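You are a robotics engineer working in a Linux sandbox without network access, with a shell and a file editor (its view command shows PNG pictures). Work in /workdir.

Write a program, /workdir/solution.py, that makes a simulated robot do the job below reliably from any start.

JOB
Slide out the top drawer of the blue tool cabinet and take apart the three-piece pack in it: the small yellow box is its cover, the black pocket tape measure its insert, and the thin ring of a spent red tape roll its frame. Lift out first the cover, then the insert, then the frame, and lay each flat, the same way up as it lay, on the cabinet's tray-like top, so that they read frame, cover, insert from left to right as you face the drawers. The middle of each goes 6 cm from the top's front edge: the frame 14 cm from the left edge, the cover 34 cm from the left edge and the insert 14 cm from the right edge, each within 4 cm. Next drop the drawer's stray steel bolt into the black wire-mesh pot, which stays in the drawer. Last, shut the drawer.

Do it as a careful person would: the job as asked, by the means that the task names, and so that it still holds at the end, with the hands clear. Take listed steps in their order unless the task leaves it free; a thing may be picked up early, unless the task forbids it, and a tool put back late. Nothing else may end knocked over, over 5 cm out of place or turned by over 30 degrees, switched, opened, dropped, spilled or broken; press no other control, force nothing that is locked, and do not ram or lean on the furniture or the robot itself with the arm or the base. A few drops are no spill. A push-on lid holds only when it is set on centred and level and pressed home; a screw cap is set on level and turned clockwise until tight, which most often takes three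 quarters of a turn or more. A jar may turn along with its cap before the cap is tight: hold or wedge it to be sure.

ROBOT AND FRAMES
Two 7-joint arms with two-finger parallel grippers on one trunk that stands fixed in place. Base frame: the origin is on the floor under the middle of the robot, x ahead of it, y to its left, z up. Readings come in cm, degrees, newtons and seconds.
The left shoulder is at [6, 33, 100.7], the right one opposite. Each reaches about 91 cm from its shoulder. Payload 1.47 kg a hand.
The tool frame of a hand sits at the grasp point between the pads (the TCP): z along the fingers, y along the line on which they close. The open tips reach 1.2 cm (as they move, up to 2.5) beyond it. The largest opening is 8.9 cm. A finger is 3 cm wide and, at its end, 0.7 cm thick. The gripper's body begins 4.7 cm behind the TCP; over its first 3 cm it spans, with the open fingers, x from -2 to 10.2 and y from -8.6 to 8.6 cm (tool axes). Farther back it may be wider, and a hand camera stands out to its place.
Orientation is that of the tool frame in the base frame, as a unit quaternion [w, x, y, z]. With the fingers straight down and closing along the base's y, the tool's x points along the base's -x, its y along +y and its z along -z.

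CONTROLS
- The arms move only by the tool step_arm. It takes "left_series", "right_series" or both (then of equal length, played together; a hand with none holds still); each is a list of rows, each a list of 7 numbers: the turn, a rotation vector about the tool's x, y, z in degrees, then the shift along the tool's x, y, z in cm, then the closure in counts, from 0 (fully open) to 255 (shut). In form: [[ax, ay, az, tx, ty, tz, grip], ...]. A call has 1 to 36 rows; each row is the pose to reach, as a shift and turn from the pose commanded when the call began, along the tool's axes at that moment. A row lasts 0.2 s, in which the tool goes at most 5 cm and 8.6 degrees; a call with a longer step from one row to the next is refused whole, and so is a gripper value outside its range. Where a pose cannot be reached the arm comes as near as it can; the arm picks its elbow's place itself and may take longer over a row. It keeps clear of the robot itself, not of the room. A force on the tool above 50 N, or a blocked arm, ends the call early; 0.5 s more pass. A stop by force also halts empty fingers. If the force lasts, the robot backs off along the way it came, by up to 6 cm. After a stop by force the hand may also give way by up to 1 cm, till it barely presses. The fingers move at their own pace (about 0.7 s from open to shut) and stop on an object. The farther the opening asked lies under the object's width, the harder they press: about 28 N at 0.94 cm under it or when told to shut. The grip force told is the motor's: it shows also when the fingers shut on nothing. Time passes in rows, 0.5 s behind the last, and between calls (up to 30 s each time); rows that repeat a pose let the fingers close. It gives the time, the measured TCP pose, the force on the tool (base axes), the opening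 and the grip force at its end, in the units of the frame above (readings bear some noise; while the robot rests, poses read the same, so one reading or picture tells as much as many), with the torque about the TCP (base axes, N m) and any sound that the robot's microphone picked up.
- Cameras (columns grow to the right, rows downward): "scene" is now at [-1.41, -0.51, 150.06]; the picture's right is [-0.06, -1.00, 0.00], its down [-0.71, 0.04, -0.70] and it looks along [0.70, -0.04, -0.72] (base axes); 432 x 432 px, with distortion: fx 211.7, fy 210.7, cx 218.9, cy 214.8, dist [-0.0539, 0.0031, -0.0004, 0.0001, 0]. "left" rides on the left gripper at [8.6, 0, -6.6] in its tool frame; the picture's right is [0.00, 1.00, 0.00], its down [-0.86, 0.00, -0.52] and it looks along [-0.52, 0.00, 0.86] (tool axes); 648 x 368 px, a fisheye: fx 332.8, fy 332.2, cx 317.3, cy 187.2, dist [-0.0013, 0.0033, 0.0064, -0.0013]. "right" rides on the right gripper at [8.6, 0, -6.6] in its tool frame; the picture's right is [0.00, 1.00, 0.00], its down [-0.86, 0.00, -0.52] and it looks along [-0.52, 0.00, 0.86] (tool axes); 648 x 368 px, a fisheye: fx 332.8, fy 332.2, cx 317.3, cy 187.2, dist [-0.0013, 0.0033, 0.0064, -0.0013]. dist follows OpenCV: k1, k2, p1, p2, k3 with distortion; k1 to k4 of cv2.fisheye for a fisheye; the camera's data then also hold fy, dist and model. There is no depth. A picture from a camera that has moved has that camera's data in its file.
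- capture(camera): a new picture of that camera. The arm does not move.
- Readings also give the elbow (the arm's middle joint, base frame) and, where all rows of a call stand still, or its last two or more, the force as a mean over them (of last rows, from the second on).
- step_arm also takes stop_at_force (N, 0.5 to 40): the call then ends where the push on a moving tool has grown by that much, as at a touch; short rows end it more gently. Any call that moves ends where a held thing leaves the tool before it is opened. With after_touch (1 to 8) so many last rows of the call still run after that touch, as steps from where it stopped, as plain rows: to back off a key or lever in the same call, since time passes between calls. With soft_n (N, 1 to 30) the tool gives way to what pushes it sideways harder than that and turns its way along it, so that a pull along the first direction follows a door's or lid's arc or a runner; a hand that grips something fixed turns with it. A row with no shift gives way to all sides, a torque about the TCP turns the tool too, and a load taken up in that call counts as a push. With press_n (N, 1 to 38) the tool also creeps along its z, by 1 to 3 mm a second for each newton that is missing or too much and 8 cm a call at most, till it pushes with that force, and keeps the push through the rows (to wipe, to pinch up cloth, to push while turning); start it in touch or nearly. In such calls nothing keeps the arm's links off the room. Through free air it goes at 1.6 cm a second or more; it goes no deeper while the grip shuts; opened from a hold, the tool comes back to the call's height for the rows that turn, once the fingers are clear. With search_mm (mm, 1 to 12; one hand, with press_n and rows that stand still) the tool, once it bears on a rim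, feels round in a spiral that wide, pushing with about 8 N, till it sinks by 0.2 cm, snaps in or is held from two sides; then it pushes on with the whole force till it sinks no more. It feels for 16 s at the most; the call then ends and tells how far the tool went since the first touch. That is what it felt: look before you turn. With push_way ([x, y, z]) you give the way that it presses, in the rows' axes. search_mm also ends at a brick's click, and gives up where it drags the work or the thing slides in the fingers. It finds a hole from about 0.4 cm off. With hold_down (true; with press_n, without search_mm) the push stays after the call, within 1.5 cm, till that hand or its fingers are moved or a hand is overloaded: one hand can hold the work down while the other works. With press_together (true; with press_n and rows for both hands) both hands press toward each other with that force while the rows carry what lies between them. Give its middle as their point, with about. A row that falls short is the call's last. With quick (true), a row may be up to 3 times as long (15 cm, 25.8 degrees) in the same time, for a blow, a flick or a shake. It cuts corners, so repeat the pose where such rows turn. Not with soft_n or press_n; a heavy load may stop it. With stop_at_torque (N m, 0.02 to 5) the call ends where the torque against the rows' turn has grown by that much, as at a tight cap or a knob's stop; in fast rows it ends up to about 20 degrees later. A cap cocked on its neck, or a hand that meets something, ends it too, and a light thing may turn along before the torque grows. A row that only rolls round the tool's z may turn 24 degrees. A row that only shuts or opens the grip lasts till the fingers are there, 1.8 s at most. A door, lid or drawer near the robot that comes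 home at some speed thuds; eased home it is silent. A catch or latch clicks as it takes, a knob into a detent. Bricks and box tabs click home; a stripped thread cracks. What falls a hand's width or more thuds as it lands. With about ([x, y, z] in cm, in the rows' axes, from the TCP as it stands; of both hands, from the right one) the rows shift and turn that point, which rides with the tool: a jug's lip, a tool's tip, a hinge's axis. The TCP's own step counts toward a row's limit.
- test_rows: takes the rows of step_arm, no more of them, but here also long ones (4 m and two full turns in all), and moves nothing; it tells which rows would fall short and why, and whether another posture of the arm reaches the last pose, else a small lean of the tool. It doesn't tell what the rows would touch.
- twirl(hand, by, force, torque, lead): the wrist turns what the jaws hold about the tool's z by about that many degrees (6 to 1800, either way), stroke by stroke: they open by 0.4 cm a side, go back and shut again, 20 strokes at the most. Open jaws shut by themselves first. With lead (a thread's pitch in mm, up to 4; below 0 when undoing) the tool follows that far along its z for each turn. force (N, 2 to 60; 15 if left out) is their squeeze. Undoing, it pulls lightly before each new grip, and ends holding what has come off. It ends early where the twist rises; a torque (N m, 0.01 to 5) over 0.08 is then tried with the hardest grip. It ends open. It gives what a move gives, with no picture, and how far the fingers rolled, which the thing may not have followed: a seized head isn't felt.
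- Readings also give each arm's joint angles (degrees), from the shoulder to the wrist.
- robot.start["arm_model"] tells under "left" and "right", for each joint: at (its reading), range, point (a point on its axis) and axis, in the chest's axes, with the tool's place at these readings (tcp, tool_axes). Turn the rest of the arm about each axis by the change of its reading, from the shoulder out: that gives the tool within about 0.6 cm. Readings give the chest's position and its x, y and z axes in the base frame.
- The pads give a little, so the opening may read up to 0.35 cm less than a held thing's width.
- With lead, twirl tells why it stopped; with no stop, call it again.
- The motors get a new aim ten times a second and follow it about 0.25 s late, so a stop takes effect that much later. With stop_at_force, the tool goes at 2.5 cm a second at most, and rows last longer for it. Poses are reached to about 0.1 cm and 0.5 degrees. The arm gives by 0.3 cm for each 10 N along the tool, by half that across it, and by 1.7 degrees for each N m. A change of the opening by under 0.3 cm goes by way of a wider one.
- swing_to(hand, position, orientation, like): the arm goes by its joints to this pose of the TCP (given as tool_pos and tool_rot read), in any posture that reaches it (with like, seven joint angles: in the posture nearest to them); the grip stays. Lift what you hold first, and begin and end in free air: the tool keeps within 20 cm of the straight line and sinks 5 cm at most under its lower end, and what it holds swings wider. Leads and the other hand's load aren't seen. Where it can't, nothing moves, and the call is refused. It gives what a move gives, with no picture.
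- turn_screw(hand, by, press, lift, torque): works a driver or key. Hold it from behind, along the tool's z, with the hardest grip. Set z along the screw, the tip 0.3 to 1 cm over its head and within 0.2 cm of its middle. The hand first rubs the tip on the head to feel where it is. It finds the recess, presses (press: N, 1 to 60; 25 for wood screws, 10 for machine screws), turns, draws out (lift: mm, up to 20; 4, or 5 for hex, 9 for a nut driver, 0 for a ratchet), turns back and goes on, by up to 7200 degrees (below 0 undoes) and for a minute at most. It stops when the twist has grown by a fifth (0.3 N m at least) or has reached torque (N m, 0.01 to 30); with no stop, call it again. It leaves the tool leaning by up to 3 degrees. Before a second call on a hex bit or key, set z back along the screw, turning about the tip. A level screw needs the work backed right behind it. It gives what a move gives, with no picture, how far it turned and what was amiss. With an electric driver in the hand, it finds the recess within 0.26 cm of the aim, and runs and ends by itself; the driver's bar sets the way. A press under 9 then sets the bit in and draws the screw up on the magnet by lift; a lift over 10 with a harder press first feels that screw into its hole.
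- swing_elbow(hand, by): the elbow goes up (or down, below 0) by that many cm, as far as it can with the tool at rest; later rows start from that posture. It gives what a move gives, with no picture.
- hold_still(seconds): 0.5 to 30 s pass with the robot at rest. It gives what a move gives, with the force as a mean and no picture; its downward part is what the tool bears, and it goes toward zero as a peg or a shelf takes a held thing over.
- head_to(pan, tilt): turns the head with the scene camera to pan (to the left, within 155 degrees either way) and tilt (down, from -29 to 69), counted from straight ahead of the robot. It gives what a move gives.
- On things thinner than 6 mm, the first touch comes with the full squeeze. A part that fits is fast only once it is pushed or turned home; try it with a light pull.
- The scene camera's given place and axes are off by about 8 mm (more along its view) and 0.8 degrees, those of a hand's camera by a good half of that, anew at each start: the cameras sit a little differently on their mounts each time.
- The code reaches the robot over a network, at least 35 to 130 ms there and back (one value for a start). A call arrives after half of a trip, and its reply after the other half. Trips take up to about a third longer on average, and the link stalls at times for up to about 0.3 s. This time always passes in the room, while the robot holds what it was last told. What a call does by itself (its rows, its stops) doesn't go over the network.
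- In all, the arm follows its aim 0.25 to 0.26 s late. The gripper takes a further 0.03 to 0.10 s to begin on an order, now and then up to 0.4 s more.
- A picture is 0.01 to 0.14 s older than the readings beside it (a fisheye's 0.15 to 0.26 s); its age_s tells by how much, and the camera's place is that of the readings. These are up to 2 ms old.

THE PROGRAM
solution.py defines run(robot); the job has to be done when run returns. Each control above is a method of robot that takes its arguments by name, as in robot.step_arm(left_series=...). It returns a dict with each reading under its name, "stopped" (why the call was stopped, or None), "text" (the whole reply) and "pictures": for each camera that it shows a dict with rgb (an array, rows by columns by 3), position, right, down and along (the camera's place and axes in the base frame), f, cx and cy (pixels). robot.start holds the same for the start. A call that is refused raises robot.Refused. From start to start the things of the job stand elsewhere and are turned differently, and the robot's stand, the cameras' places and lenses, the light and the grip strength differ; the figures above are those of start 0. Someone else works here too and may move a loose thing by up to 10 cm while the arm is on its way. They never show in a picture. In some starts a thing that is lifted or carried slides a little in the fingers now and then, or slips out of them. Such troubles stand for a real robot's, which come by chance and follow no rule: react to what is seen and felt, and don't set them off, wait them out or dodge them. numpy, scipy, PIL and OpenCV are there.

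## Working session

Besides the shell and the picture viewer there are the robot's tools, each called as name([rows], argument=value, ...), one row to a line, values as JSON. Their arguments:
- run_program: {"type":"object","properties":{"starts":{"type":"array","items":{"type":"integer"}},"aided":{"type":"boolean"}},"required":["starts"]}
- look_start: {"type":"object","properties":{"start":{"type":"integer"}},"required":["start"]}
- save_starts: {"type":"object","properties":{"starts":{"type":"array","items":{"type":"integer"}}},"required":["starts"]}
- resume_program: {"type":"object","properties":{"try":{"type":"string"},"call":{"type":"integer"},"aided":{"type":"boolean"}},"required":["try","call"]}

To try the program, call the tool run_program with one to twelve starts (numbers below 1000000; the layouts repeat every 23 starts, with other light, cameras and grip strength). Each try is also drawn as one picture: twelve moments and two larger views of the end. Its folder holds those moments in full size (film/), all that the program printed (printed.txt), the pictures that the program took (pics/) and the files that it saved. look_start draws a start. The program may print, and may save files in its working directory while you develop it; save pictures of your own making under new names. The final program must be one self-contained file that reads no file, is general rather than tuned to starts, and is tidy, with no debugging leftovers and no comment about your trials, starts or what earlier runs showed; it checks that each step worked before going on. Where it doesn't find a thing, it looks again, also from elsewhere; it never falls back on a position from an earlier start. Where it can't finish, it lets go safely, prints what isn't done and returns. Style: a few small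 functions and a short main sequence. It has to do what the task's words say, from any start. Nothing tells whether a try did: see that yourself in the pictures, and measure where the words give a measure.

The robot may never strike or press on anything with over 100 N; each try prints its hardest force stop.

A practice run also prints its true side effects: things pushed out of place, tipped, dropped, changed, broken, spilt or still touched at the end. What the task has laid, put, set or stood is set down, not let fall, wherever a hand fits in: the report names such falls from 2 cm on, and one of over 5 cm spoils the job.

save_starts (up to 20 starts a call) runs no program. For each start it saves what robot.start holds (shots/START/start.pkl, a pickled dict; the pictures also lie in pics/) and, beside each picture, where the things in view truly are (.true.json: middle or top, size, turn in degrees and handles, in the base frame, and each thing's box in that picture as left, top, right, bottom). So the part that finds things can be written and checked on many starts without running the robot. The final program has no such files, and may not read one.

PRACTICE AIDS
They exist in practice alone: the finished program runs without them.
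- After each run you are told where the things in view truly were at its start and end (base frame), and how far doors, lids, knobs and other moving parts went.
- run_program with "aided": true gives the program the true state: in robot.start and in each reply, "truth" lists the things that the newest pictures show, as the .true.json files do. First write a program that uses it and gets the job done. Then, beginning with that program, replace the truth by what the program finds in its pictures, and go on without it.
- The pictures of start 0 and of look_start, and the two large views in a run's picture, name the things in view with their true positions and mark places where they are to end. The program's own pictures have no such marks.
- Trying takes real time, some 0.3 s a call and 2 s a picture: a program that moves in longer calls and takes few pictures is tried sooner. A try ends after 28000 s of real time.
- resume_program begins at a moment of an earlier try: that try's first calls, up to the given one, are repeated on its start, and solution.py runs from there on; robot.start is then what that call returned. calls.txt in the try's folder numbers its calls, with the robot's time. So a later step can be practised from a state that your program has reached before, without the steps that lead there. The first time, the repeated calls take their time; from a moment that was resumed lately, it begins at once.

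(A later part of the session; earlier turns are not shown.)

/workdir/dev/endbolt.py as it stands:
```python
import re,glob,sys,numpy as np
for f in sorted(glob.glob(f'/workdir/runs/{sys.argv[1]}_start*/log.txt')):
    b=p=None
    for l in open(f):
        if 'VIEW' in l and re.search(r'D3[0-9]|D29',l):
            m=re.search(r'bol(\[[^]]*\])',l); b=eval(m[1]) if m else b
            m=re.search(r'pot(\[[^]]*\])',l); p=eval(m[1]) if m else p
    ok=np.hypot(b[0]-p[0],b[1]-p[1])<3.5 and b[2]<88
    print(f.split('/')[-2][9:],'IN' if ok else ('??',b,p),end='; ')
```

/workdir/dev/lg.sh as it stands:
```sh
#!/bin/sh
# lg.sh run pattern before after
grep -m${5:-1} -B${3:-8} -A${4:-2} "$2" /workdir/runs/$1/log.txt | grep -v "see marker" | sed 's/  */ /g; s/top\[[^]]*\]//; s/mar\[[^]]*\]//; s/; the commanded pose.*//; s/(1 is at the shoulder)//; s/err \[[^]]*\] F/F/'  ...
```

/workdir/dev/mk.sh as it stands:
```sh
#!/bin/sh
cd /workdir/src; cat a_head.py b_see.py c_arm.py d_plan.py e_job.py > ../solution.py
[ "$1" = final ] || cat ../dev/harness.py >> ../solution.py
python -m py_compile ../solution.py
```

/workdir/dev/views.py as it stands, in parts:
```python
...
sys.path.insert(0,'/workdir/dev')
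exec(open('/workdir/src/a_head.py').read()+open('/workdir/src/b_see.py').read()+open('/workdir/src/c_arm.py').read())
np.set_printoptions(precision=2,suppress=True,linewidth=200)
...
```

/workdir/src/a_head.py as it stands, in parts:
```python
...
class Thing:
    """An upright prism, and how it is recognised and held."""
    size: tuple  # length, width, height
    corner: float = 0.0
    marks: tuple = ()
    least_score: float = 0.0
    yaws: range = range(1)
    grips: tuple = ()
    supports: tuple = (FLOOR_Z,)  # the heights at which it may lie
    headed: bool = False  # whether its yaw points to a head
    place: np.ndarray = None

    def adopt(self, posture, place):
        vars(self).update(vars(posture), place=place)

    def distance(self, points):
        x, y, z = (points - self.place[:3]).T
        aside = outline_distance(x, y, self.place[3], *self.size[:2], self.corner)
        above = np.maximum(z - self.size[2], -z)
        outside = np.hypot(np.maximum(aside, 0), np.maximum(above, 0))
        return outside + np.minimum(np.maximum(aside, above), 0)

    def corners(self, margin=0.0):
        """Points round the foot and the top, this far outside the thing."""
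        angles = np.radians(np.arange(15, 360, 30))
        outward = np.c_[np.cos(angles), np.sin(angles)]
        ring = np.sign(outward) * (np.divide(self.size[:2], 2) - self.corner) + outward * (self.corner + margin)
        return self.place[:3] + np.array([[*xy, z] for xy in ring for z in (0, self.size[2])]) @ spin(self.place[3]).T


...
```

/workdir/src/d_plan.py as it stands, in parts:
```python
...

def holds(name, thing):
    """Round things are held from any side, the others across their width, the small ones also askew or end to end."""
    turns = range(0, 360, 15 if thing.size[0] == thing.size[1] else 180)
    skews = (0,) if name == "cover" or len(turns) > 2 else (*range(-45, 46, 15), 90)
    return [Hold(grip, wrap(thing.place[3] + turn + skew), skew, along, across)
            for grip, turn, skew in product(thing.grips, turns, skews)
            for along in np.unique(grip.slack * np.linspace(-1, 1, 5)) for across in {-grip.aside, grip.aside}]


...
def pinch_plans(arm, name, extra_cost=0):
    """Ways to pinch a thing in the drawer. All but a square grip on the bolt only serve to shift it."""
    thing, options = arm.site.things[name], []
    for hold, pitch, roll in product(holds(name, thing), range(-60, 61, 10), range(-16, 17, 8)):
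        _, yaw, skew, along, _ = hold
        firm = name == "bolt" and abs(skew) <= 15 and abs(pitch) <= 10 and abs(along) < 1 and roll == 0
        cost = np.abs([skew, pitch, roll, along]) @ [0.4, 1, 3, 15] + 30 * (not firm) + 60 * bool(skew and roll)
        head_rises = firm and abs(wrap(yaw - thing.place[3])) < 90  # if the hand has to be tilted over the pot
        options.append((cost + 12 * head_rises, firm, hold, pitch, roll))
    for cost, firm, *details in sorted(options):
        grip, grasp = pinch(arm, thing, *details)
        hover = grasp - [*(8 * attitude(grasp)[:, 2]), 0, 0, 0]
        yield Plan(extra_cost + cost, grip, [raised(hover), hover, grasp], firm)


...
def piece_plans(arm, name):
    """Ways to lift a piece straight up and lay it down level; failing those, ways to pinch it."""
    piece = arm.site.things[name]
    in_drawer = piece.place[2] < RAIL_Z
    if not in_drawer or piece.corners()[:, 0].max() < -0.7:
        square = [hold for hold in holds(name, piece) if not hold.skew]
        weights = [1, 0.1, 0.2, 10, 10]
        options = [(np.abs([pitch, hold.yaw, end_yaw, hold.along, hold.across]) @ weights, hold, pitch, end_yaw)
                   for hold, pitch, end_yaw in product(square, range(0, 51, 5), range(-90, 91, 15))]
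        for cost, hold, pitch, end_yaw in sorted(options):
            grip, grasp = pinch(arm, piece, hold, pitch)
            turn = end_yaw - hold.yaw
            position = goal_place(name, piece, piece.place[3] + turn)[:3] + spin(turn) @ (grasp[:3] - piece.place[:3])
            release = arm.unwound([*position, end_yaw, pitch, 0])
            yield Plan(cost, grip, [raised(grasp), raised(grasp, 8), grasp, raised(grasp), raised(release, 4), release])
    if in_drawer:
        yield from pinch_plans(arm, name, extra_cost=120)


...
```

run_program(starts=[0,5,6,9,12,18], aided=true)

```text
start 0: the program ran to its end; ended at 441 s after 208 calls; force stops 0; side effects: roll spent was dropped, not set down; picture: runs/038_start0/film.png
truly, at the start (base frame, cm): top tool cabinet drawer middle [81.2, 5.0, 85.2], slid to 0.0 (shut 0.0, open 37.5); tool cabinet top top [91.8, 5.0, 96.0], turned -90.0 degrees
truly, at the end (base frame, cm): top tool cabinet drawer middle [81.2, 5.0, 85.2], slid to -0.0 (shut 0.0, open 37.5); washer box middle [75.8, 5.7, 97.5], turned -180.0 degrees; tool cabinet top top [91.8, 5.0, 96.0], turned -90.0 degrees; pocket tape measure middle [74.5, -14.3, 97.3], turned -180.0 degrees; spent tape roll middle [75.7, 25.6, 97.0], turned -45.0 degrees; bolt middle [98.7, -16.8, 83.2], turned -41.0 degrees; pen pot middle [98.2, -17.6, 86.8], turned 78.0 degrees
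truly, parts that move: top tool cabinet drawer slides from 0 (shut) to 375 (open) mm: 0 at the start, 0 to 375 on the way, -0 at the end; second tool cabinet drawer slides from 0 (shut) to 375 (open) mm: 0 at the start, 0 to 0 on the way, 0 at the end; third tool cabinet drawer slides from 0 (shut) to 375 (open) mm: 0 at the start, 0 to 0 on the way, 0 at the end
Setback: the left hand did not get through: the held thing left the tool (let go on purpose)
Setback: the left hand did not get through: the held thing left the tool (let go on purpose)
Setback: the left hand did not get through: the held thing left the tool (let go on purpose)
Setback: the hand does not hold the frame
The job is done.

start 5: the program ran to its end; ended at 487 s after 216 calls; force stops 0; side effects: roll spent tipped; roll spent was dropped, not set down; picture: runs/038_start5/film.png
truly, at the start (base frame, cm): top tool cabinet drawer middle [57.4, -57.4, 85.2], slid to 0.0 (shut 0.0, open 37.5); tool cabinet top top [64.9, -64.9, 96.0], turned -135.0 degrees
truly, at the end (base frame, cm): top tool cabinet drawer middle [57.4, -57.4, 85.2], slid to -0.0 (shut 0.0, open 37.5); washer box middle [54.1, -53.5, 97.5], turned 135.0 degrees; tool cabinet top top [64.9, -64.9, 96.0], turned -135.0 degrees; pocket tape measure middle [39.0, -66.6, 97.3], turned 135.0 degrees; spent tape roll middle [68.2, -39.6, 97.0], turned -33.0 degrees
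truly, parts that move: top tool cabinet drawer slides from 0 (shut) to 375 (open) mm: 0 at the start, 0 to 295.7 on the way, -0 at the end; second tool cabinet drawer slides from 0 (shut) to 375 (open) mm: 0 at the start, 0 to 0 on the way, 0 at the end; third tool cabinet drawer slides from 0 (shut) to 375 (open) mm: 0 at the start, 0 to 0 on the way, 0 at the end; fourth tool cabinet drawer slides from 0 (shut) to 375 (open) mm: 0 at the start, 0 to 0 on the way, 0 at the end
Setback: the right hand did not get through: the held thing left the tool (let go on purpose)
Setback: the right hand did not get through: the held thing left the tool (let go on purpose)
Setback: the right hand did not get through: the held thing left the tool (let go on purpose)
Setback: the bolt had to be shifted into the open first
The job is done.

start 6: the program ran to its end; ended at 498 s after 236 calls; force stops 0; side effects: roll spent tipped; roll spent was dropped, not set down; picture: runs/038_start6/film.png
truly, at the start (base frame, cm): top tool cabinet drawer middle [86.2, 0.0, 85.2], slid to 0.0 (shut 0.0, open 37.5); tool cabinet top top [96.8, 0.0, 96.0], turned -90.0 degrees
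truly, at the end (base frame, cm): top tool cabinet drawer middle [86.2, 0.0, 85.2], slid to -0.0 (shut 0.0, open 37.5); washer box middle [81.3, 1.2, 97.5], turned 165.0 degrees; tool cabinet top top [96.8, 0.0, 96.0], turned -90.0 degrees; pocket tape measure middle [79.6, -19.0, 97.3], turned -180.0 degrees; spent tape roll middle [80.9, 21.0, 97.0], turned -16.0 degrees
truly, parts that move: top tool cabinet drawer slides from 0 (shut) to 375 (open) mm: 0 at the start, 0 to 375 on the way, -0 at the end; second tool cabinet drawer slides from 0 (shut) to 375 (open) mm: 0 at the start, 0 to 0 on the way, 0 at the end; third tool cabinet drawer slides from 0 (shut) to 375 (open) mm: 0 at the start, 0 to 0 on the way, 0 at the end; fourth tool cabinet drawer slides from 0 (shut) to 375 (open) mm: 0 at the start, 0 to 0 on the way, 0 at the end
Setback: the left hand did not get through: the held thing left the tool (let go on purpose)
Setback: the left hand did not get through: the held thing left the tool (let go on purpose)
Setback: the left hand did not get through: the held thing left the tool (let go on purpose)
Setback: the bolt had to be shifted into the open first
The job is done.

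start 9: the program ran to its end; ended at 410 s after 216 calls; force stops 0; side effects: roll spent was dropped, not set down; picture: runs/038_start9/film.png
truly, at the start (base frame, cm): top tool cabinet drawer middle [76.2, 10.0, 85.2], slid to 0.0 (shut 0.0, open 37.5); tool cabinet top top [86.8, 10.0, 96.0], turned -90.0 degrees
truly, at the end (base frame, cm): top tool cabinet drawer middle [76.2, 10.0, 85.2], slid to -0.0 (shut 0.0, open 37.5); washer box middle [71.1, 9.0, 97.5], turned 179.0 degrees; tool cabinet top top [86.8, 10.0, 96.0], turned -90.0 degrees; pocket tape measure middle [69.7, -10.9, 97.3], turned 180.0 degrees; spent tape roll middle [71.4, 29.1, 97.0], turned -135.0 degrees; pen pot middle [96.2, 3.1, 86.8], turned 97.0 degrees
truly, parts that move: top tool cabinet drawer slides from 0 (shut) to 375 (open) mm: 0 at the start, 0 to 375 on the way, -0 at the end; second tool cabinet drawer slides from 0 (shut) to 375 (open) mm: 0 at the start, 0 to 0 on the way, 0 at the end; third tool cabinet drawer slides from 0 (shut) to 375 (open) mm: 0 at the start, 0 to 0 on the way, 0 at the end
Setback: the left hand did not get through: the held thing left the tool (let go on purpose)
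Setback: the left hand did not get through: the held thing left the tool (let go on purpose)
Setback: the left hand did not get through: the held thing left the tool (let go on purpose)
The job is done.

start 12: the program ran to its end; ended at 412 s after 209 calls; force stops 0; side effects: roll spent tipped; roll spent was dropped, not set down; picture: runs/038_start12/film.png
truly, at the start (base frame, cm): top tool cabinet drawer middle [76.2, 5.0, 85.2], slid to 0.0 (shut 0.0, open 37.5); tool cabinet top top [86.8, 5.0, 96.0], turned -90.0 degrees
truly, at the end (base frame, cm): top tool cabinet drawer middle [76.2, 5.0, 85.2], slid to -0.0 (shut 0.0, open 37.5); washer box middle [70.9, 4.8, 97.5], turned -180.0 degrees; tool cabinet top top [86.8, 5.0, 96.0], turned -90.0 degrees; pocket tape measure middle [69.7, -15.1, 97.3], turned -180.0 degrees; spent tape roll middle [70.7, 24.7, 97.0], turned 126.0 degrees; bolt middle [101.0, 1.6, 82.9], turned -79.0 degrees; pen pot middle [100.4, 1.6, 86.8], turned -55.0 degrees
truly, parts that move: top tool cabinet drawer slides from 0 (shut) to 375 (open) mm: 0 at the start, 0 to 375 on the way, -0 at the end; second tool cabinet drawer slides from 0 (shut) to 375 (open) mm: 0 at the start, 0 to 0 on the way, 0 at the end; third tool cabinet drawer slides from 0 (shut) to 375 (open) mm: 0 at the start, 0 to 0 on the way, 0 at the end; fourth tool cabinet drawer slides from 0 (shut) to 375 (open) mm: 0 at the start, 0 to 0 on the way, 0 at the end
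Setback: the left hand did not get through: the held thing left the tool (let go on purpose)
Setback: the left hand did not get through: the held thing left the tool (let go on purpose)
Setback: the left hand did not get through: the held thing left the tool (let go on purpose)
The job is done.

start 18: the program ran to its end; ended at 442 s after 231 calls; force stops 0; side effects: roll spent was dropped, not set down; picture: runs/038_start18/film.png
truly, at the start (base frame, cm): top tool cabinet drawer middle [64.5, -57.4, 85.2], slid to 0.0 (shut 0.0, open 37.5); tool cabinet top top [72.0, -64.9, 96.0], turned -135.0 degrees
truly, at the end (base frame, cm): top tool cabinet drawer middle [64.5, -57.4, 85.2], slid to -0.0 (shut 0.0, open 37.5); washer box middle [60.7, -53.9, 97.5], turned 135.0 degrees; tool cabinet top top [72.0, -64.9, 96.0], turned -135.0 degrees; pocket tape measure middle [45.7, -66.9, 97.3], turned 135.0 degrees; spent tape roll middle [74.7, -39.3, 97.0], turned 133.0 degrees
truly, parts that move: top tool cabinet drawer slides from 0 (shut) to 375 (open) mm: 0 at the start, 0 to 343 on the way, -0 at the end; second tool cabinet drawer slides from 0 (shut) to 375 (open) mm: 0 at the start, 0 to 0 on the way, 0 at the end; third tool cabinet drawer slides from 0 (shut) to 375 (open) mm: 0 at the start, 0 to 0 on the way, 0 at the end
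Setback: the right hand did not get through: the held thing left the tool (let go on purpose)
Setback: the right hand did not get through: the held thing left the tool (let go on purpose)
Setback: the right hand did not get through: the held thing left the tool (let go on purpose)
Setback: the bolt had to be shifted into the open first
Setback: the bolt had to be shifted into the open first
The job is done.
```

```bash
cd /workdir; for s in 0 5 6 9 12 18; do echo == $s; grep -A7 "let go on purpose)$" runs/038_start$s/log.txt | grep -E "^[0-9]+ t.*purpose|VIEW" | sed 's/  */ /g; s/top\[[^]]*\]//; s/mar\[[^]]*\]//; s/bol\[[^]]*\]//; s/pot\[[^]]*\]//; s/cov\[[^]]*\]//; s/ins\[[^]]*\]//; s/ F \[.*//' | cut -c1-150; done; W=200 dev/lg.sh 038_start0 "does not hold the frame" 9 3
```

```text
== 0
81 t172.4 move left [-22.9 -0.5 103.5 -0.2 15.2 -0. ] err [-0.01 -0.02 0.01 0.02 -0.24 -0.12]
84 VIEW 10 D 37.79 D37.5    fra[-22.9,-0.9,81.9,178.7,0.0]   
97 t199.6 move left [-22.7 -0.9 103.5 -0.1 14.9 0.1] err [-0.22 -0.02 -0.05 0.46 0.11 0.06]
100 VIEW 12 D 37.79 D37.5    fra[-23.2,-0.9,81.9,179.7,0.0]   
114 t227.6 move left [ 7. 20. 102.1 0. 15. 0. ] err [-24.61 -17.01 1.09 -0.1 -0.18 0.2 ]
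117 VIEW 14 D 37.79 D37.5    fra[-22.3,-0.1,81.9,179.7,0.0]   
== 5
75 t160.1 move right [-15.6 -0.4 103.5 0.1 0. 0.3] err [ 0.04 0.01 -0.06 -0. 0.11 0.04]
78 VIEW 10 D 30.2 D29.6    fra[-15.8,-0.5,81.9,-179.9,0.0]   
92 t189.9 move right [ 7. 20. 101.8 0. 0. 0. ] err [-16.98 -15.46 1.31 -0.04 -0.09 0.21]
95 VIEW 12 D 30.2 D29.6    fra[-14.9,0.5,81.9,-179.9,0.0]   
109 t219.5 move right [ 7. 20. 101.8 0. 0. 0. ] err [-3.81 -3.47 0.16 0.11 -0.17 -0.19]
113 VIEW 14 D 30.2 D29.6    fra[-7.6,14.7,81.9,-30.9,180.0]   
== 6
84 t183.5 move left [ 7. 20. 102.3 0. 25. 0. ] err [-26.84 -18.95 1.05 0. -0.4 -0.14]
87 VIEW 10 D 37.8 D37.5    fra[-23.2,-1.5,81.9,-179.6,0.0]   
101 t212.8 move left [ 7. 20. 102.3 0. 25. 0. ] err [-14.87 -10.6 0.43 -0.33 -0.04 0.29]
105 VIEW 12 D 37.8 
123 t247.2 move left [ 7.2 20. 102.3 -0. 25. 0. ] err [-27.28 -13.21 1. -39.29 -0.21 -0. ]
126 VIEW 14 D 37.8 D37.5    fra[-23.7,5.0,81.9,-15.6,180.0]   
== 9
91 t184.3 move left [-23.6 0.6 103.5 -45. 4.9 -0.1] err [ 0.01 0.11 0.03 -0.01 -0.13 0.32]
94 VIEW 10 D 37.99 D37.5    fra[-23.9,0.5,81.9,-179.4,0.0]   
116 t225.2 move left [ 7.2 20. 101.9 -0. 5. 0. ] err [-27.65 -17.42 1.38 40.12 -0.03 -0.08]
119 VIEW 12 D 37.99 D37.5    fra[-23.7,0.7,81.9,-179.4,0.0]   
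138 t255.9 move left [-23.6 0.7 103.5 -45.1 5.1 -0.1] err [ 0.03 0.01 -0.06 -0.16 -0.09 0.22]
141 VIEW 14 D 37.99 D37.5    fra[-23.8,0.7,81.9,-179.4,0.0]   
== 12
83 t176.1 move left [ 7. 20. 101.9 -0. 5. 0. ] err [-9.73 -6.29 0.51 0.13 0.04 0.09]
87 VIEW 10 D 37.84 D37.5    fra[-10.4,9.4,81.9,179.6,0.0]   
107 t218.2 move left [ 7.2 20. 101.9 -0. 5. 0. ] err [-1.32 -0.79 0.19 3.59 0.38 -0.3 ]
111 VIEW 12 D 37.84 D37.5    fra[-8.2,16.6,81.9,23.6,180.0]   
131 t263.6 move left [ 7.2 20. 102.2 -0. 20. 0. ] err [-1.15 -0.29 0.11 -3.63 -0.05 -0.37]
135 VIEW 14 D 37.84 D37.5    fra[1.6,18.9,95.6,52.6,167.0]   
== 18
75 t158.0 move right [-20.1 -0.4 103.5 -0.2 14.9 0.1] err [ 0.11 0.04 0.18 0.15 0.24 -0.29]
78 VIEW 10 D 34.63 D34.3    fra[-20.2,-0.1,81.9,-179.7,0.0]   
92 t185.6 move right [ 7. 20. 102.1 -0. 15. 0. ] err [-23.97 -17.78 1.11 -0.14 -0.02 -0.08]
95 VIEW 12 D 34.63 D34.3    fra[-20.2,-0.4,81.9,179.3,0.0]   
109 t213.9 move right [ 7. 20. 102.1 -0. 15. 0. ] err [-15.4 -11.54 0.81 -0.3 -0.06 0.05]
113 VIEW 14 D 34.63 D34.3    fra[-14.8,4.0,81.9,178.3,0.0]   
121 VIEW 15 D 37.79 D37.5 cov[7.1,-0.1,96.0,179.7,0.0]  ins[5.7,-20.1,96.0,179.7,0.0] fra[-22.3,-0.1,81.9,179.7,0.0] bol[-22.9,-21.9,81.9,155.7,0.0] pot[-8.1,-23.4,81.9,78.7,0.0] 
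 see frame [-22.09 -0.1 81.9 0. ] 0.78 err [0.17 0.03 0. 0. ]
 plan cost 15.0 room 1.56 open 8.9 [ 7.01 20. 98.11 0. 15. 0. ] 0.3 s
123 t237.6 move left [-22.1 -0.1 92. 0. 15. 0. ] F [-0.4, -0.2, 0.3] gap 8.85 J [ 24 0 13 129 -15 40 48] 
124 t241.2 move left [-22.1 -0.1 86.8 0. 15. 0. ] F [1.2, -0.2, 0.4] gap 8.85 J [ 24 5 12 133 -18 32 51] 4 
125 t244.8 move left [-22.1 -0.1 84. 0. 15. 0. ] F [0.2, 0.2, 0.5] gap 8.85 J [ 24 9 11 134 -23 28 56] 4 
126 t246.3 grip left 7.8 err F [-1.5, 0.3, -0.4] gap 7.86 J [ 24 9 11 134 -23 28 56] 
127 t249.3 move left [-22.1 -0.1 92. 0. 15. 0. ] F [-0.5, -0.1, -0.6] gap 7.86 J [ 24 0 13 129 -14 40 48] 
128 t251.7 move left [-21.9 -0.2 103.5 0.1 15.1 -0. ] F [-0.5, 0.4, 0.1] gap 7.86 J [ 24 -7 13 117 -9 58 42] 
PRINT Setback: the hand does not hold the frame
130 t253.6 move left [-26.1 -0.1 105.5 0. 28. 0. ] F [-0.4, 0.2, 0.1] gap 8.85 J [ 27 -20 15 130 -18 49 52] 
131 VIEW 16 D 37.79 D37.5 cov[7.1,-0.1,96.0,179.7,0.0]  ins[5.7,-20.1,96.0,179.7,0.0] fra[-28.4,-4.3,81.9,179.7,0.0] bol[-22.9,-21.9,81.9,155.7,0.0] pot[-8.1,-23.4,81.9,78.7,0.0] 
 see insert None 0.24 err 
```

```bash
cd /workdir; python - <<'EOF'
def sub(path,a,b):
    s=open(path).read(); assert s.count(a)==1,(path,a,s.count(a)); open(path,'w').write(s.replace(a,b))
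sub('src/d_plan.py','def holds(name, thing):','def holds(name, thing, grips):')
sub('src/d_plan.py','in product(thing.grips, turns, skews)','in product(grips, turns, skews)')
sub('src/d_plan.py','product(holds(name, thing), range(-60','product(holds(name, thing, thing.grips[-1:]), range(-60')
sub('src/d_plan.py','in holds(name, piece) if','in holds(name, piece, piece.grips) if')
sub('src/a_head.py','    grips: tuple = ()\n','    grips: tuple = ()  # the last needs the least room\n')
EOF
awk 'length>120' src/*.py; dev/mk.sh; cat dev/slips.py
```

```text
import glob,re,sys
for d in sorted(glob.glob('runs/'+(sys.argv[1] if len(sys.argv)>1 else '0*')+'_start*')):
    try: L=open(d+'/log.txt').read().split('\n')
    except: continue
    for i,l in enumerate(L):
        if ' move ' in l and 'held thing left' in l:
            if i and 'held thing left' in L[i-1]: continue
            # last grip
            g=[x for x in L[:i] if ' grip ' in x and ' 0.0 err' in x][-1]
            gap=float(re.search(r'gap ([\d.]+)',g).group(1))
            pose=re.search(r'move \w+ \[([^]]*)\] err \[([^]]*)\]',l)
            p=[float(a)+float(b) for a,b in zip(pose.group(1).split(),pose.group(2).split())]
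            nm='cov' if gap>5.7 and gap<6.2 else 'ins' if 4.2<gap<4.9 else 'fra' if gap<0.8 else 'bol'
            after=[re.search(nm+r'\[[^]]*\]',x) for x in L[i:] if 'VIEW' in x]
            after=[a.group(0) for a in after if a][:1]
            before=[re.search(nm+r'\[[^]]*\]',x) for x in L[:i] if 'VIEW' in x]
            before=[a.group(0) for a in before if a][-1:]
            print(d[5:],nm,gap,[round(x) for x in p],before,after,L[-2][:40] if 'PRINT' in L[-2] else '')
```

run_program(starts=[239,240,241,242,243,244,245,246,247,248,249,250], aided=true)

```text
start 239: the program ran to its end; ended at 312 s after 147 calls; force stops 0; side effects: none; picture: runs/039_start239/film.png
truly, at the start (base frame, cm): top tool cabinet drawer middle [76.2, 10.0, 85.2], slid to 0.0 (shut 0.0, open 37.5); tool cabinet top top [86.8, 10.0, 96.0], turned -90.0 degrees
truly, at the end (base frame, cm): top tool cabinet drawer middle [76.2, 10.0, 85.2], slid to -0.0 (shut 0.0, open 37.5); washer box middle [70.9, 9.7, 97.5], turned -180.0 degrees; tool cabinet top top [86.8, 10.0, 96.0], turned -90.0 degrees; pocket tape measure middle [69.7, -10.3, 97.3], turned 180.0 degrees; spent tape roll middle [70.6, 29.8, 97.0], turned 149.0 degrees; pen pot middle [96.5, 2.8, 86.8], turned 96.0 degrees
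truly, parts that move: top tool cabinet drawer slides from 0 (shut) to 375 (open) mm: 0 at the start, 0 to 375 on the way, -0 at the end; second tool cabinet drawer slides from 0 (shut) to 375 (open) mm: 0 at the start, 0 to 0 on the way, 0 at the end; third tool cabinet drawer slides from 0 (shut) to 375 (open) mm: 0 at the start, 0 to 0 on the way, 0 at the end
The job is done.

start 240: the program ran to its end; ended at 297 s after 135 calls; force stops 0; side effects: none; picture: runs/039_start240/film.png
truly, at the start (base frame, cm): top tool cabinet drawer middle [81.2, 5.0, 85.2], slid to 0.0 (shut 0.0, open 37.5); tool cabinet top top [91.8, 5.0, 96.0], turned -90.0 degrees
truly, at the end (base frame, cm): top tool cabinet drawer middle [81.2, 5.0, 85.2], slid to -0.0 (shut 0.0, open 37.5); washer box middle [76.0, 5.1, 97.5], turned -180.0 degrees; tool cabinet top top [91.8, 5.0, 96.0], turned -90.0 degrees; pocket tape measure middle [74.6, -15.0, 97.3], turned -165.0 degrees; spent tape roll middle [75.6, 25.2, 97.0], turned 180.0 degrees; bolt middle [102.2, -20.6, 85.0], turned 17.0 degrees; pen pot middle [100.7, -20.0, 86.8], turned 82.0 degrees
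truly, parts that move: top tool cabinet drawer slides from 0 (shut) to 375 (open) mm: 0 at the start, 0 to 375 on the way, -0 at the end; second tool cabinet drawer slides from 0 (shut) to 375 (open) mm: 0 at the start, 0 to 0 on the way, 0 at the end; third tool cabinet drawer slides from 0 (shut) to 375 (open) mm: 0 at the start, 0 to 0 on the way, 0 at the end
The job is done.

start 241: the program ran to its end; ended at 414 s after 200 calls; force stops 0; side effects: none; picture: runs/039_start241/film.png
truly, at the start (base frame, cm): top tool cabinet drawer middle [81.2, 5.0, 85.2], slid to 0.0 (shut 0.0, open 37.5); tool cabinet top top [91.8, 5.0, 96.0], turned -90.0 degrees
truly, at the end (base frame, cm): top tool cabinet drawer middle [81.2, 5.0, 85.2], slid to -0.0 (shut 0.0, open 37.5); washer box middle [76.8, 4.8, 97.5], turned 180.0 degrees; tool cabinet top top [91.8, 5.0, 96.0], turned -90.0 degrees; pocket tape measure middle [75.1, -15.2, 97.3], turned 179.0 degrees; spent tape roll middle [76.4, 24.8, 97.0], turned 176.0 degrees
truly, parts that move: top tool cabinet drawer slides from 0 (shut) to 375 (open) mm: 0 at the start, 0 to 375 on the way, -0 at the end; second tool cabinet drawer slides from 0 (shut) to 375 (open) mm: 0 at the start, 0 to 0 on the way, 0 at the end; third tool cabinet drawer slides from 0 (shut) to 375 (open) mm: 0 at the start, 0 to 0 on the way, 0 at the end
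Setback: the right hand did not get through: stopped in row 10 (right hand): the held thing left the tool; the commanded pose is now the measured one
Setback: the right hand did not get through: stopped in row 10 (right hand): the held thing left the tool; the commanded pose is now the measured one
The job is done.

start 242: the program ran to its end; ended at 449 s after 215 calls; force stops 0; side effects: none; picture: runs/039_start242/film.png
truly, at the start (base frame, cm): top tool cabinet drawer middle [76.2, 5.0, 85.2], slid to 0.0 (shut 0.0, open 37.5); tool cabinet top top [86.8, 5.0, 96.0], turned -90.0 degrees
truly, at the end (base frame, cm): top tool cabinet drawer middle [76.2, 5.0, 85.2], slid to -0.0 (shut 0.0, open 37.5); washer box middle [70.9, 5.4, 97.5], turned -180.0 degrees; tool cabinet top top [86.8, 5.0, 96.0], turned -90.0 degrees; pocket tape measure middle [69.7, -14.4, 97.3], turned -180.0 degrees; spent tape roll middle [70.4, 25.5, 97.0], turned 180.0 degrees; bolt middle [99.9, 3.0, 83.0], turned 28.0 degrees; pen pot middle [100.4, 2.8, 86.8], turned -57.0 degrees
truly, parts that move: top tool cabinet drawer slides from 0 (shut) to 375 (open) mm: 0 at the start, 0 to 375 on the way, -0 at the end; second tool cabinet drawer slides from 0 (shut) to 375 (open) mm: 0 at the start, 0 to 0 on the way, 0 at the end; third tool cabinet drawer slides from 0 (shut) to 375 (open) mm: 0 at the start, 0 to 0 on the way, 0 at the end
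Setback: the right hand did not get through: stopped in row 12 (right hand): the held thing left the tool; the commanded pose is now the measured one
Setback: the right hand did not get through: stopped in row 12 (right hand): the held thing left the tool; the commanded pose is now the measured one
Setback: the bolt had to be shifted into the open first
Setback: the right hand did not get through: stopped in row 10 (right hand): the held thing left the tool; the commanded pose is now the measured one
The job is done.

start 243: the program ran to its end; ended at 299 s after 144 calls; force stops 0; side effects: none; picture: runs/039_start243/film.png
truly, at the start (base frame, cm): top tool cabinet drawer middle [81.2, 0.0, 85.2], slid to 0.0 (shut 0.0, open 37.5); tool cabinet top top [91.8, 0.0, 96.0], turned -90.0 degrees
truly, at the end (base frame, cm): top tool cabinet drawer middle [81.2, 0.0, 85.2], slid to -0.0 (shut 0.0, open 37.5); washer box middle [76.8, -0.7, 97.5], turned -165.0 degrees; tool cabinet top top [91.8, 0.0, 96.0], turned -90.0 degrees; pocket tape measure middle [75.7, -20.7, 97.3], turned -179.0 degrees; spent tape roll middle [75.9, 19.3, 97.0], turned -177.0 degrees; pen pot middle [103.7, -9.4, 86.8], turned -17.0 degrees
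truly, parts that move: top tool cabinet drawer slides from 0 (shut) to 375 (open) mm: 0 at the start, 0 to 375 on the way, -0 at the end; second tool cabinet drawer slides from 0 (shut) to 375 (open) mm: 0 at the start, 0 to 0 on the way, 0 at the end; third tool cabinet drawer slides from 0 (shut) to 375 (open) mm: 0 at the start, 0 to 0 on the way, 0 at the end
Setback: the right hand did not get through: stopped in row 12 (right hand): the held thing left the tool; the commanded pose is now the measured one
The job is done.

start 244: the program ran to its end; ended at 425 s after 209 calls; force stops 0; side effects: none; picture: runs/039_start244/film.png
truly, at the start (base frame, cm): top tool cabinet drawer middle [76.2, 5.0, 85.2], slid to 0.0 (shut 0.0, open 37.5); tool cabinet top top [86.8, 5.0, 96.0], turned -90.0 degrees
truly, at the end (base frame, cm): top tool cabinet drawer middle [76.2, 5.0, 85.2], slid to -0.0 (shut 0.0, open 37.5); washer box middle [71.0, 4.9, 97.5], turned -180.0 degrees; tool cabinet top top [86.8, 5.0, 96.0], turned -90.0 degrees; pocket tape measure middle [69.5, -15.1, 97.3], turned -165.0 degrees; spent tape roll middle [70.6, 25.0, 97.0], turned 169.0 degrees; bolt middle [100.0, 5.6, 83.2], turned 60.0 degrees; pen pot middle [100.9, 4.8, 86.8], turned 139.0 degrees
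truly, parts that move: top tool cabinet drawer slides from 0 (shut) to 375 (open) mm: 0 at the start, 0 to 375 on the way, -0 at the end; second tool cabinet drawer slides from 0 (shut) to 375 (open) mm: 0 at the start, 0 to 0 on the way, 0 at the end; third tool cabinet drawer slides from 0 (shut) to 375 (open) mm: 0 at the start, 0 to 0 on the way, 0 at the end
Setback: the left hand did not get through: stopped in row 9 (left hand): the held thing left the tool; the commanded pose is now the measured one
Setback: the left hand did not get through: stopped in row 11 (left hand): the held thing left the tool; the commanded pose is now the measured one
Setback: the right hand did not get through: stopped in row 1 (right hand): the held thing left the tool; the commanded pose is now the measured one
Setback: the bolt had to be shifted into the open first
The job is done.

start 245: the program ran to its end; ended at 358 s after 161 calls; force stops 0; side effects: none; picture: runs/039_start245/film.png
truly, at the start (base frame, cm): top tool cabinet drawer middle [81.2, 5.0, 85.2], slid to 0.0 (shut 0.0, open 37.5); tool cabinet top top [91.8, 5.0, 96.0], turned -90.0 degrees
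truly, at the end (base frame, cm): top tool cabinet drawer middle [81.2, 5.0, 85.2], slid to -0.0 (shut 0.0, open 37.5); washer box middle [75.5, 5.9, 97.5], turned -180.0 degrees; tool cabinet top top [91.8, 5.0, 96.0], turned -90.0 degrees; pocket tape measure middle [74.5, -14.2, 97.3], turned -180.0 degrees; spent tape roll middle [75.5, 25.8, 97.0], turned 180.0 degrees; pen pot middle [91.4, -10.8, 86.8], turned -6.0 degrees
truly, parts that move: top tool cabinet drawer slides from 0 (shut) to 375 (open) mm: 0 at the start, 0 to 375 on the way, -0 at the end; second tool cabinet drawer slides from 0 (shut) to 375 (open) mm: 0 at the start, 0 to 0 on the way, 0 at the end; third tool cabinet drawer slides from 0 (shut) to 375 (open) mm: 0 at the start, 0 to 0 on the way, 0 at the end
Setback: the bolt had to be shifted into the open first
The job is done.

start 246: the program ran to its end; ended at 326 s after 154 calls; force stops 0; side effects: none; picture: runs/039_start246/film.png
truly, at the start (base frame, cm): top tool cabinet drawer middle [76.2, 5.0, 85.2], slid to 0.0 (shut 0.0, open 37.5); tool cabinet top top [86.8, 5.0, 96.0], turned -90.0 degrees
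truly, at the end (base frame, cm): top tool cabinet drawer middle [76.2, 5.0, 85.2], slid to -0.0 (shut 0.0, open 37.5); washer box middle [71.1, 4.8, 97.5], turned 165.0 degrees; tool cabinet top top [86.8, 5.0, 96.0], turned -90.0 degrees; pocket tape measure middle [69.7, -15.3, 97.3], turned 180.0 degrees; spent tape roll middle [70.3, 24.7, 97.0], turned -180.0 degrees
truly, parts that move: top tool cabinet drawer slides from 0 (shut) to 375 (open) mm: 0 at the start, 0 to 375 on the way, -0 at the end; second tool cabinet drawer slides from 0 (shut) to 375 (open) mm: 0 at the start, 0 to 0 on the way, 0 at the end; third tool cabinet drawer slides from 0 (shut) to 375 (open) mm: 0 at the start, 0 to 0 on the way, 0 at the end
The job is done.

start 247: the program ran to its end; ended at 369 s after 170 calls; force stops 0; side effects: none; picture: runs/039_start247/film.png
truly, at the start (base frame, cm): top tool cabinet drawer middle [81.2, 5.0, 85.2], slid to 0.0 (shut 0.0, open 37.5); tool cabinet top top [91.8, 5.0, 96.0], turned -90.0 degrees
truly, at the end (base frame, cm): top tool cabinet drawer middle [81.2, 5.0, 85.2], slid to -0.0 (shut 0.0, open 37.5); washer box middle [75.8, 5.5, 97.5], turned -180.0 degrees; tool cabinet top top [91.8, 5.0, 96.0], turned -90.0 degrees; pocket tape measure middle [74.7, -14.6, 97.3], turned -179.0 degrees; spent tape roll middle [75.4, 25.5, 97.0], turned 180.0 degrees
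truly, parts that move: top tool cabinet drawer slides from 0 (shut) to 375 (open) mm: 0 at the start, 0 to 375 on the way, -0 at the end; second tool cabinet drawer slides from 0 (shut) to 375 (open) mm: 0 at the start, 0 to 0 on the way, 0 at the end; third tool cabinet drawer slides from 0 (shut) to 375 (open) mm: 0 at the start, 0 to 0 on the way, 0 at the end
Setback: the bolt had to be shifted into the open first
The job is done.

start 248: the program ran to its end; ended at 314 s after 152 calls; force stops 0; side effects: none; picture: runs/039_start248/film.png
truly, at the start (base frame, cm): top tool cabinet drawer middle [64.5, -57.4, 85.2], slid to 0.0 (shut 0.0, open 37.5); tool cabinet top top [72.0, -64.9, 96.0], turned -135.0 degrees
truly, at the end (base frame, cm): top tool cabinet drawer middle [64.5, -57.4, 85.2], slid to -0.0 (shut 0.0, open 37.5); washer box middle [61.3, -53.9, 97.5], turned 135.0 degrees; tool cabinet top top [72.0, -64.9, 96.0], turned -135.0 degrees; pocket tape measure middle [46.2, -67.1, 97.3], turned 135.0 degrees; spent tape roll middle [75.4, -39.3, 97.0], turned 135.0 degrees
truly, parts that move: top tool cabinet drawer slides from 0 (shut) to 375 (open) mm: 0 at the start, 0 to 347.5 on the way, -0 at the end; second tool cabinet drawer slides from 0 (shut) to 375 (open) mm: 0 at the start, 0 to 0 on the way, 0 at the end; third tool cabinet drawer slides from 0 (shut) to 375 (open) mm: 0 at the start, 0 to 0 on the way, 0 at the end
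Setback: the bolt had to be shifted into the open first
The job is done.

start 249: the program ran to its end; ended at 272 s after 130 calls; force stops 0; side effects: none; picture: runs/039_start249/film.png
truly, at the start (base frame, cm): top tool cabinet drawer middle [60.9, -60.9, 85.2], slid to 0.0 (shut 0.0, open 37.5); tool cabinet top top [68.4, -68.4, 96.0], turned -135.0 degrees
truly, at the end (base frame, cm): top tool cabinet drawer middle [60.9, -60.9, 85.2], slid to -0.0 (shut 0.0, open 37.5); washer box middle [57.6, -57.7, 97.5], turned 135.0 degrees; tool cabinet top top [68.4, -68.4, 96.0], turned -135.0 degrees; pocket tape measure middle [42.4, -70.7, 97.3], turned 135.0 degrees; spent tape roll middle [71.5, -43.3, 97.0], turned 150.0 degrees
truly, parts that move: top tool cabinet drawer slides from 0 (shut) to 375 (open) mm: 0 at the start, 0 to 345.2 on the way, -0 at the end; second tool cabinet drawer slides from 0 (shut) to 375 (open) mm: 0 at the start, 0 to 0 on the way, 0 at the end; third tool cabinet drawer slides from 0 (shut) to 375 (open) mm: 0 at the start, 0 to 0 on the way, 0 at the end; fourth tool cabinet drawer slides from 0 (shut) to 375 (open) mm: 0 at the start, 0 to 0 on the way, 0 at the end
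The job is done.

start 250: the program ran to its end; ended at 299 s after 136 calls; force stops 0; side effects: none; picture: runs/039_start250/film.png
truly, at the start (base frame, cm): top tool cabinet drawer middle [76.2, 5.0, 85.2], slid to 0.0 (shut 0.0, open 37.5); tool cabinet top top [86.8, 5.0, 96.0], turned -90.0 degrees
truly, at the end (base frame, cm): top tool cabinet drawer middle [76.2, 5.0, 85.2], slid to -0.0 (shut 0.0, open 37.5); washer box middle [70.8, 5.7, 97.5], turned -180.0 degrees; tool cabinet top top [86.8, 5.0, 96.0], turned -90.0 degrees; pocket tape measure middle [69.8, -14.4, 97.3], turned -179.0 degrees; spent tape roll middle [70.5, 25.5, 97.0], turned 180.0 degrees; bolt middle [93.3, 2.7, 82.9], turned 44.0 degrees; pen pot middle [93.9, 1.5, 86.8], turned 62.0 degrees
truly, parts that move: top tool cabinet drawer slides from 0 (shut) to 375 (open) mm: 0 at the start, 0 to 375 on the way, -0 at the end; second tool cabinet drawer slides from 0 (shut) to 375 (open) mm: 0 at the start, 0 to 0 on the way, 0 at the end; third tool cabinet drawer slides from 0 (shut) to 375 (open) mm: 0 at the start, 0 to 0 on the way, 0 at the end
The job is done.
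```

```bash
cd /workdir; sed -i "s/if ' grip ' in x and ' 0.0 err' in x/if ' grip ' in x and (' 0.0 err' in x or ' 7.8 err' in x)/; s/'fra' if gap<0.8 else/'fra' if gap<0.8 or gap>7 else/" dev/slips.py; python dev/slips.py 039; python dev/endbolt.py 039; grep -h "grip left 7.8\|grip right 7.8" runs/039_start*/log.txt | awk '{for(i=1;i<=NF;i++) if($i=="gap") print $(i+1)}' | tr '\n' ' '; grep -c TOUCH runs/039_start*/log.txt
```

```text
039_start241 bol 0.94 [-25, -11, 92, 40, 0, 0] ['bol[-25.2,-10.7,81.9,-141.7,0.0]'] ['bol[-27.7,-10.0,81.0,-125.7,119.0]'] PRINT The job is done.
039_start241 bol 1.02 [-28, -10, 92, 50, 0, 0] ['bol[-27.7,-10.0,81.0,-125.7,119.0]'] ['bol[-27.7,-11.9,81.4,-124.7,60.0]'] PRINT The job is done.
039_start242 ins 4.6 [2, -17, 103, -1, 10, 0] ['ins[-23.2,-0.4,81.9,-180.0,0.0]'] ['ins[-11.1,-8.6,81.9,179.0,0.0]'] PRINT The job is done.
039_start242 bol 0.98 [-21, -23, 93, -116, 10, 0] ['bol[-21.7,-24.2,81.9,-132.0,0.0]'] ['bol[-20.5,-25.1,81.2,169.0,60.0]'] PRINT The job is done.
039_start242 bol 1.0 [-19, -15, 104, 125, 6, 0] ['bol[-21.2,-17.3,81.2,168.0,60.0]'] ['bol[-22.0,-14.6,81.1,-92.0,172.0]'] PRINT The job is done.
039_start243 ins 4.6 [-24, 1, 94, -2, 15, 0] ['ins[-23.8,1.2,81.9,179.0,0.0]'] ['ins[-23.9,1.4,81.9,-179.0,21.0]'] PRINT The job is done.
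039_start244 fra 8.09 [-23, 0, 104, 0, 5, 0] ['fra[-23.2,-0.1,81.9,-179.9,0.0]'] ['fra[-23.5,-0.1,81.9,166.1,0.0]'] PRINT The job is done.
039_start244 fra 8.05 [-23, 0, 92, 0, 5, 0] ['fra[-23.5,-0.1,81.9,166.1,0.0]'] ['fra[-23.5,-0.1,81.9,168.1,0.0]'] PRINT The job is done.
039_start244 bol 0.95 [-28, -22, 103, -35, 10, 0] ['bol[-26.4,-23.2,81.9,-20.9,0.0]'] ['bol[-5.2,-15.9,81.9,-125.9,0.0]'] PRINT The job is done.
239 IN; 240 IN; 241 IN; 242 IN; 243 IN; 244 IN; 245 IN; 246 IN; 247 IN; 248 IN; 249 IN; 250 IN; 7.97 8.04 8.06 8.07 8.02 8.09 8.05 7.99 7.98 8.06 7.98 7.99 8.03 7.98 runs/039_start239/log.txt:6
runs/039_start240/log.txt:5
runs/039_start241/log.txt:8
runs/039_start242/log.txt:7
runs/039_start243/log.txt:5
runs/039_start244/log.txt:7
runs/039_start245/log.txt:6
runs/039_start246/log.txt:6
runs/039_start247/log.txt:6
runs/039_start248/log.txt:5
runs/039_start249/log.txt:5
runs/039_start250/log.txt:6
```

```bash
cd /workdir; rm -rf dev/src_v3; cp -r src dev/src_v3; dev/mk.sh final; cp solution.py dev/final_v3.py; wc -l solution.py; md5sum solution.py; cat dev/measure.py dev/potsheet.py; python -m pyflakes solution.py 2>&1 | head
```

```text
988 solution.py
fff724497c302e5617fe285421f56daf  solution.py
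import sys,numpy as np
# start: top x y yaw | cover | insert | frame
for l in sys.stdin:
    v=[float(x) for x in l.split()]
    if not v: continue
    a=np.radians(v[3]+90); R=np.array([[np.cos(a),-np.sin(a)],[np.sin(a),np.cos(a)]])
    out=[np.linalg.norm((np.array(v[4+2*i:6+2*i])-v[1:3])@R-[-17,y]) for i,y in enumerate((0,-20,20))]
    print(int(v[0]),np.round(out,1))
"""Contact sheet: last close picture of the pot in each run of a batch (uses only the saved pictures)."""
import sys,glob,json,pickle,re,numpy as np,cv2
src=''.join(open('/workdir/src/'+f).read() for f in ('a_head.py','b_see.py')); exec(src)
frames={}
for p in sorted(glob.glob('/workdir/runs/0*_start*/v05.pkl')):
    n=int(re.search(r'start(\d+)',p).group(1))%23; frames[n]=p
tiles=[]
for d in sorted(glob.glob(f'/workdir/runs/{sys.argv[1]}_start*')):
    n=int(d.split('start')[-1]); f=pickle.load(open(frames[n%23],'rb')); pot=catalogue()['pot'][0]; tile=None
    p0=json.load(open(d+'/pics/000_right.json')); p0['rgb']=cv2.imread(d+'/pics/000_right.png')[:,:,::-1].copy(); err=lens_error(p0); pot.least_score=0.3
    for j in sorted(glob.glob(d+'/pics/*_[rl]*.json'))[::-1]:
        pic=json.load(open(j)); pic['rgb']=cv2.imread(j[:-4]+'png')[:,:,::-1].copy(); pic['position']=np.array(pic['position'])
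        v=View(pic,f['origin'],f['heading'],err)
        if v.position[2]>118.5 or 'left' in j: continue
        pl=locate(v,pot,[(((-34,5),(-28,28)),FLOOR_Z)])
        if pl is None or np.hypot(*(pl[:2]-v.position[:2]))>12: continue
        c=v.pixels(pl[None,:3]+[0,0,4])[0]; im=cv2.getRectSubPix(pic['rgb'],(170,170),(float(c[0]),float(c[1])))
        tile=cv2.resize((255*(im/255.)**0.6).astype(np.uint8),(320,320),interpolation=cv2.INTER_CUBIC); break
    if tile is None: tile=np.zeros((320,320,3),np.uint8)
    cv2.putText(tile,f'{n} {j.split("/")[-1][:3]}',(4,18),0,0.6,(255,255,0),2); tiles.append(tile)
while len(tiles)%4: tiles.append(0*tiles[0])
cv2.imwrite('/workdir/dev/pics/pots.png',np.vstack([np.hstack(tiles[i:i+4]) for i in range(0,len(tiles),4)])[:,:,::-1])
python3.13: No module named pyflakes
```

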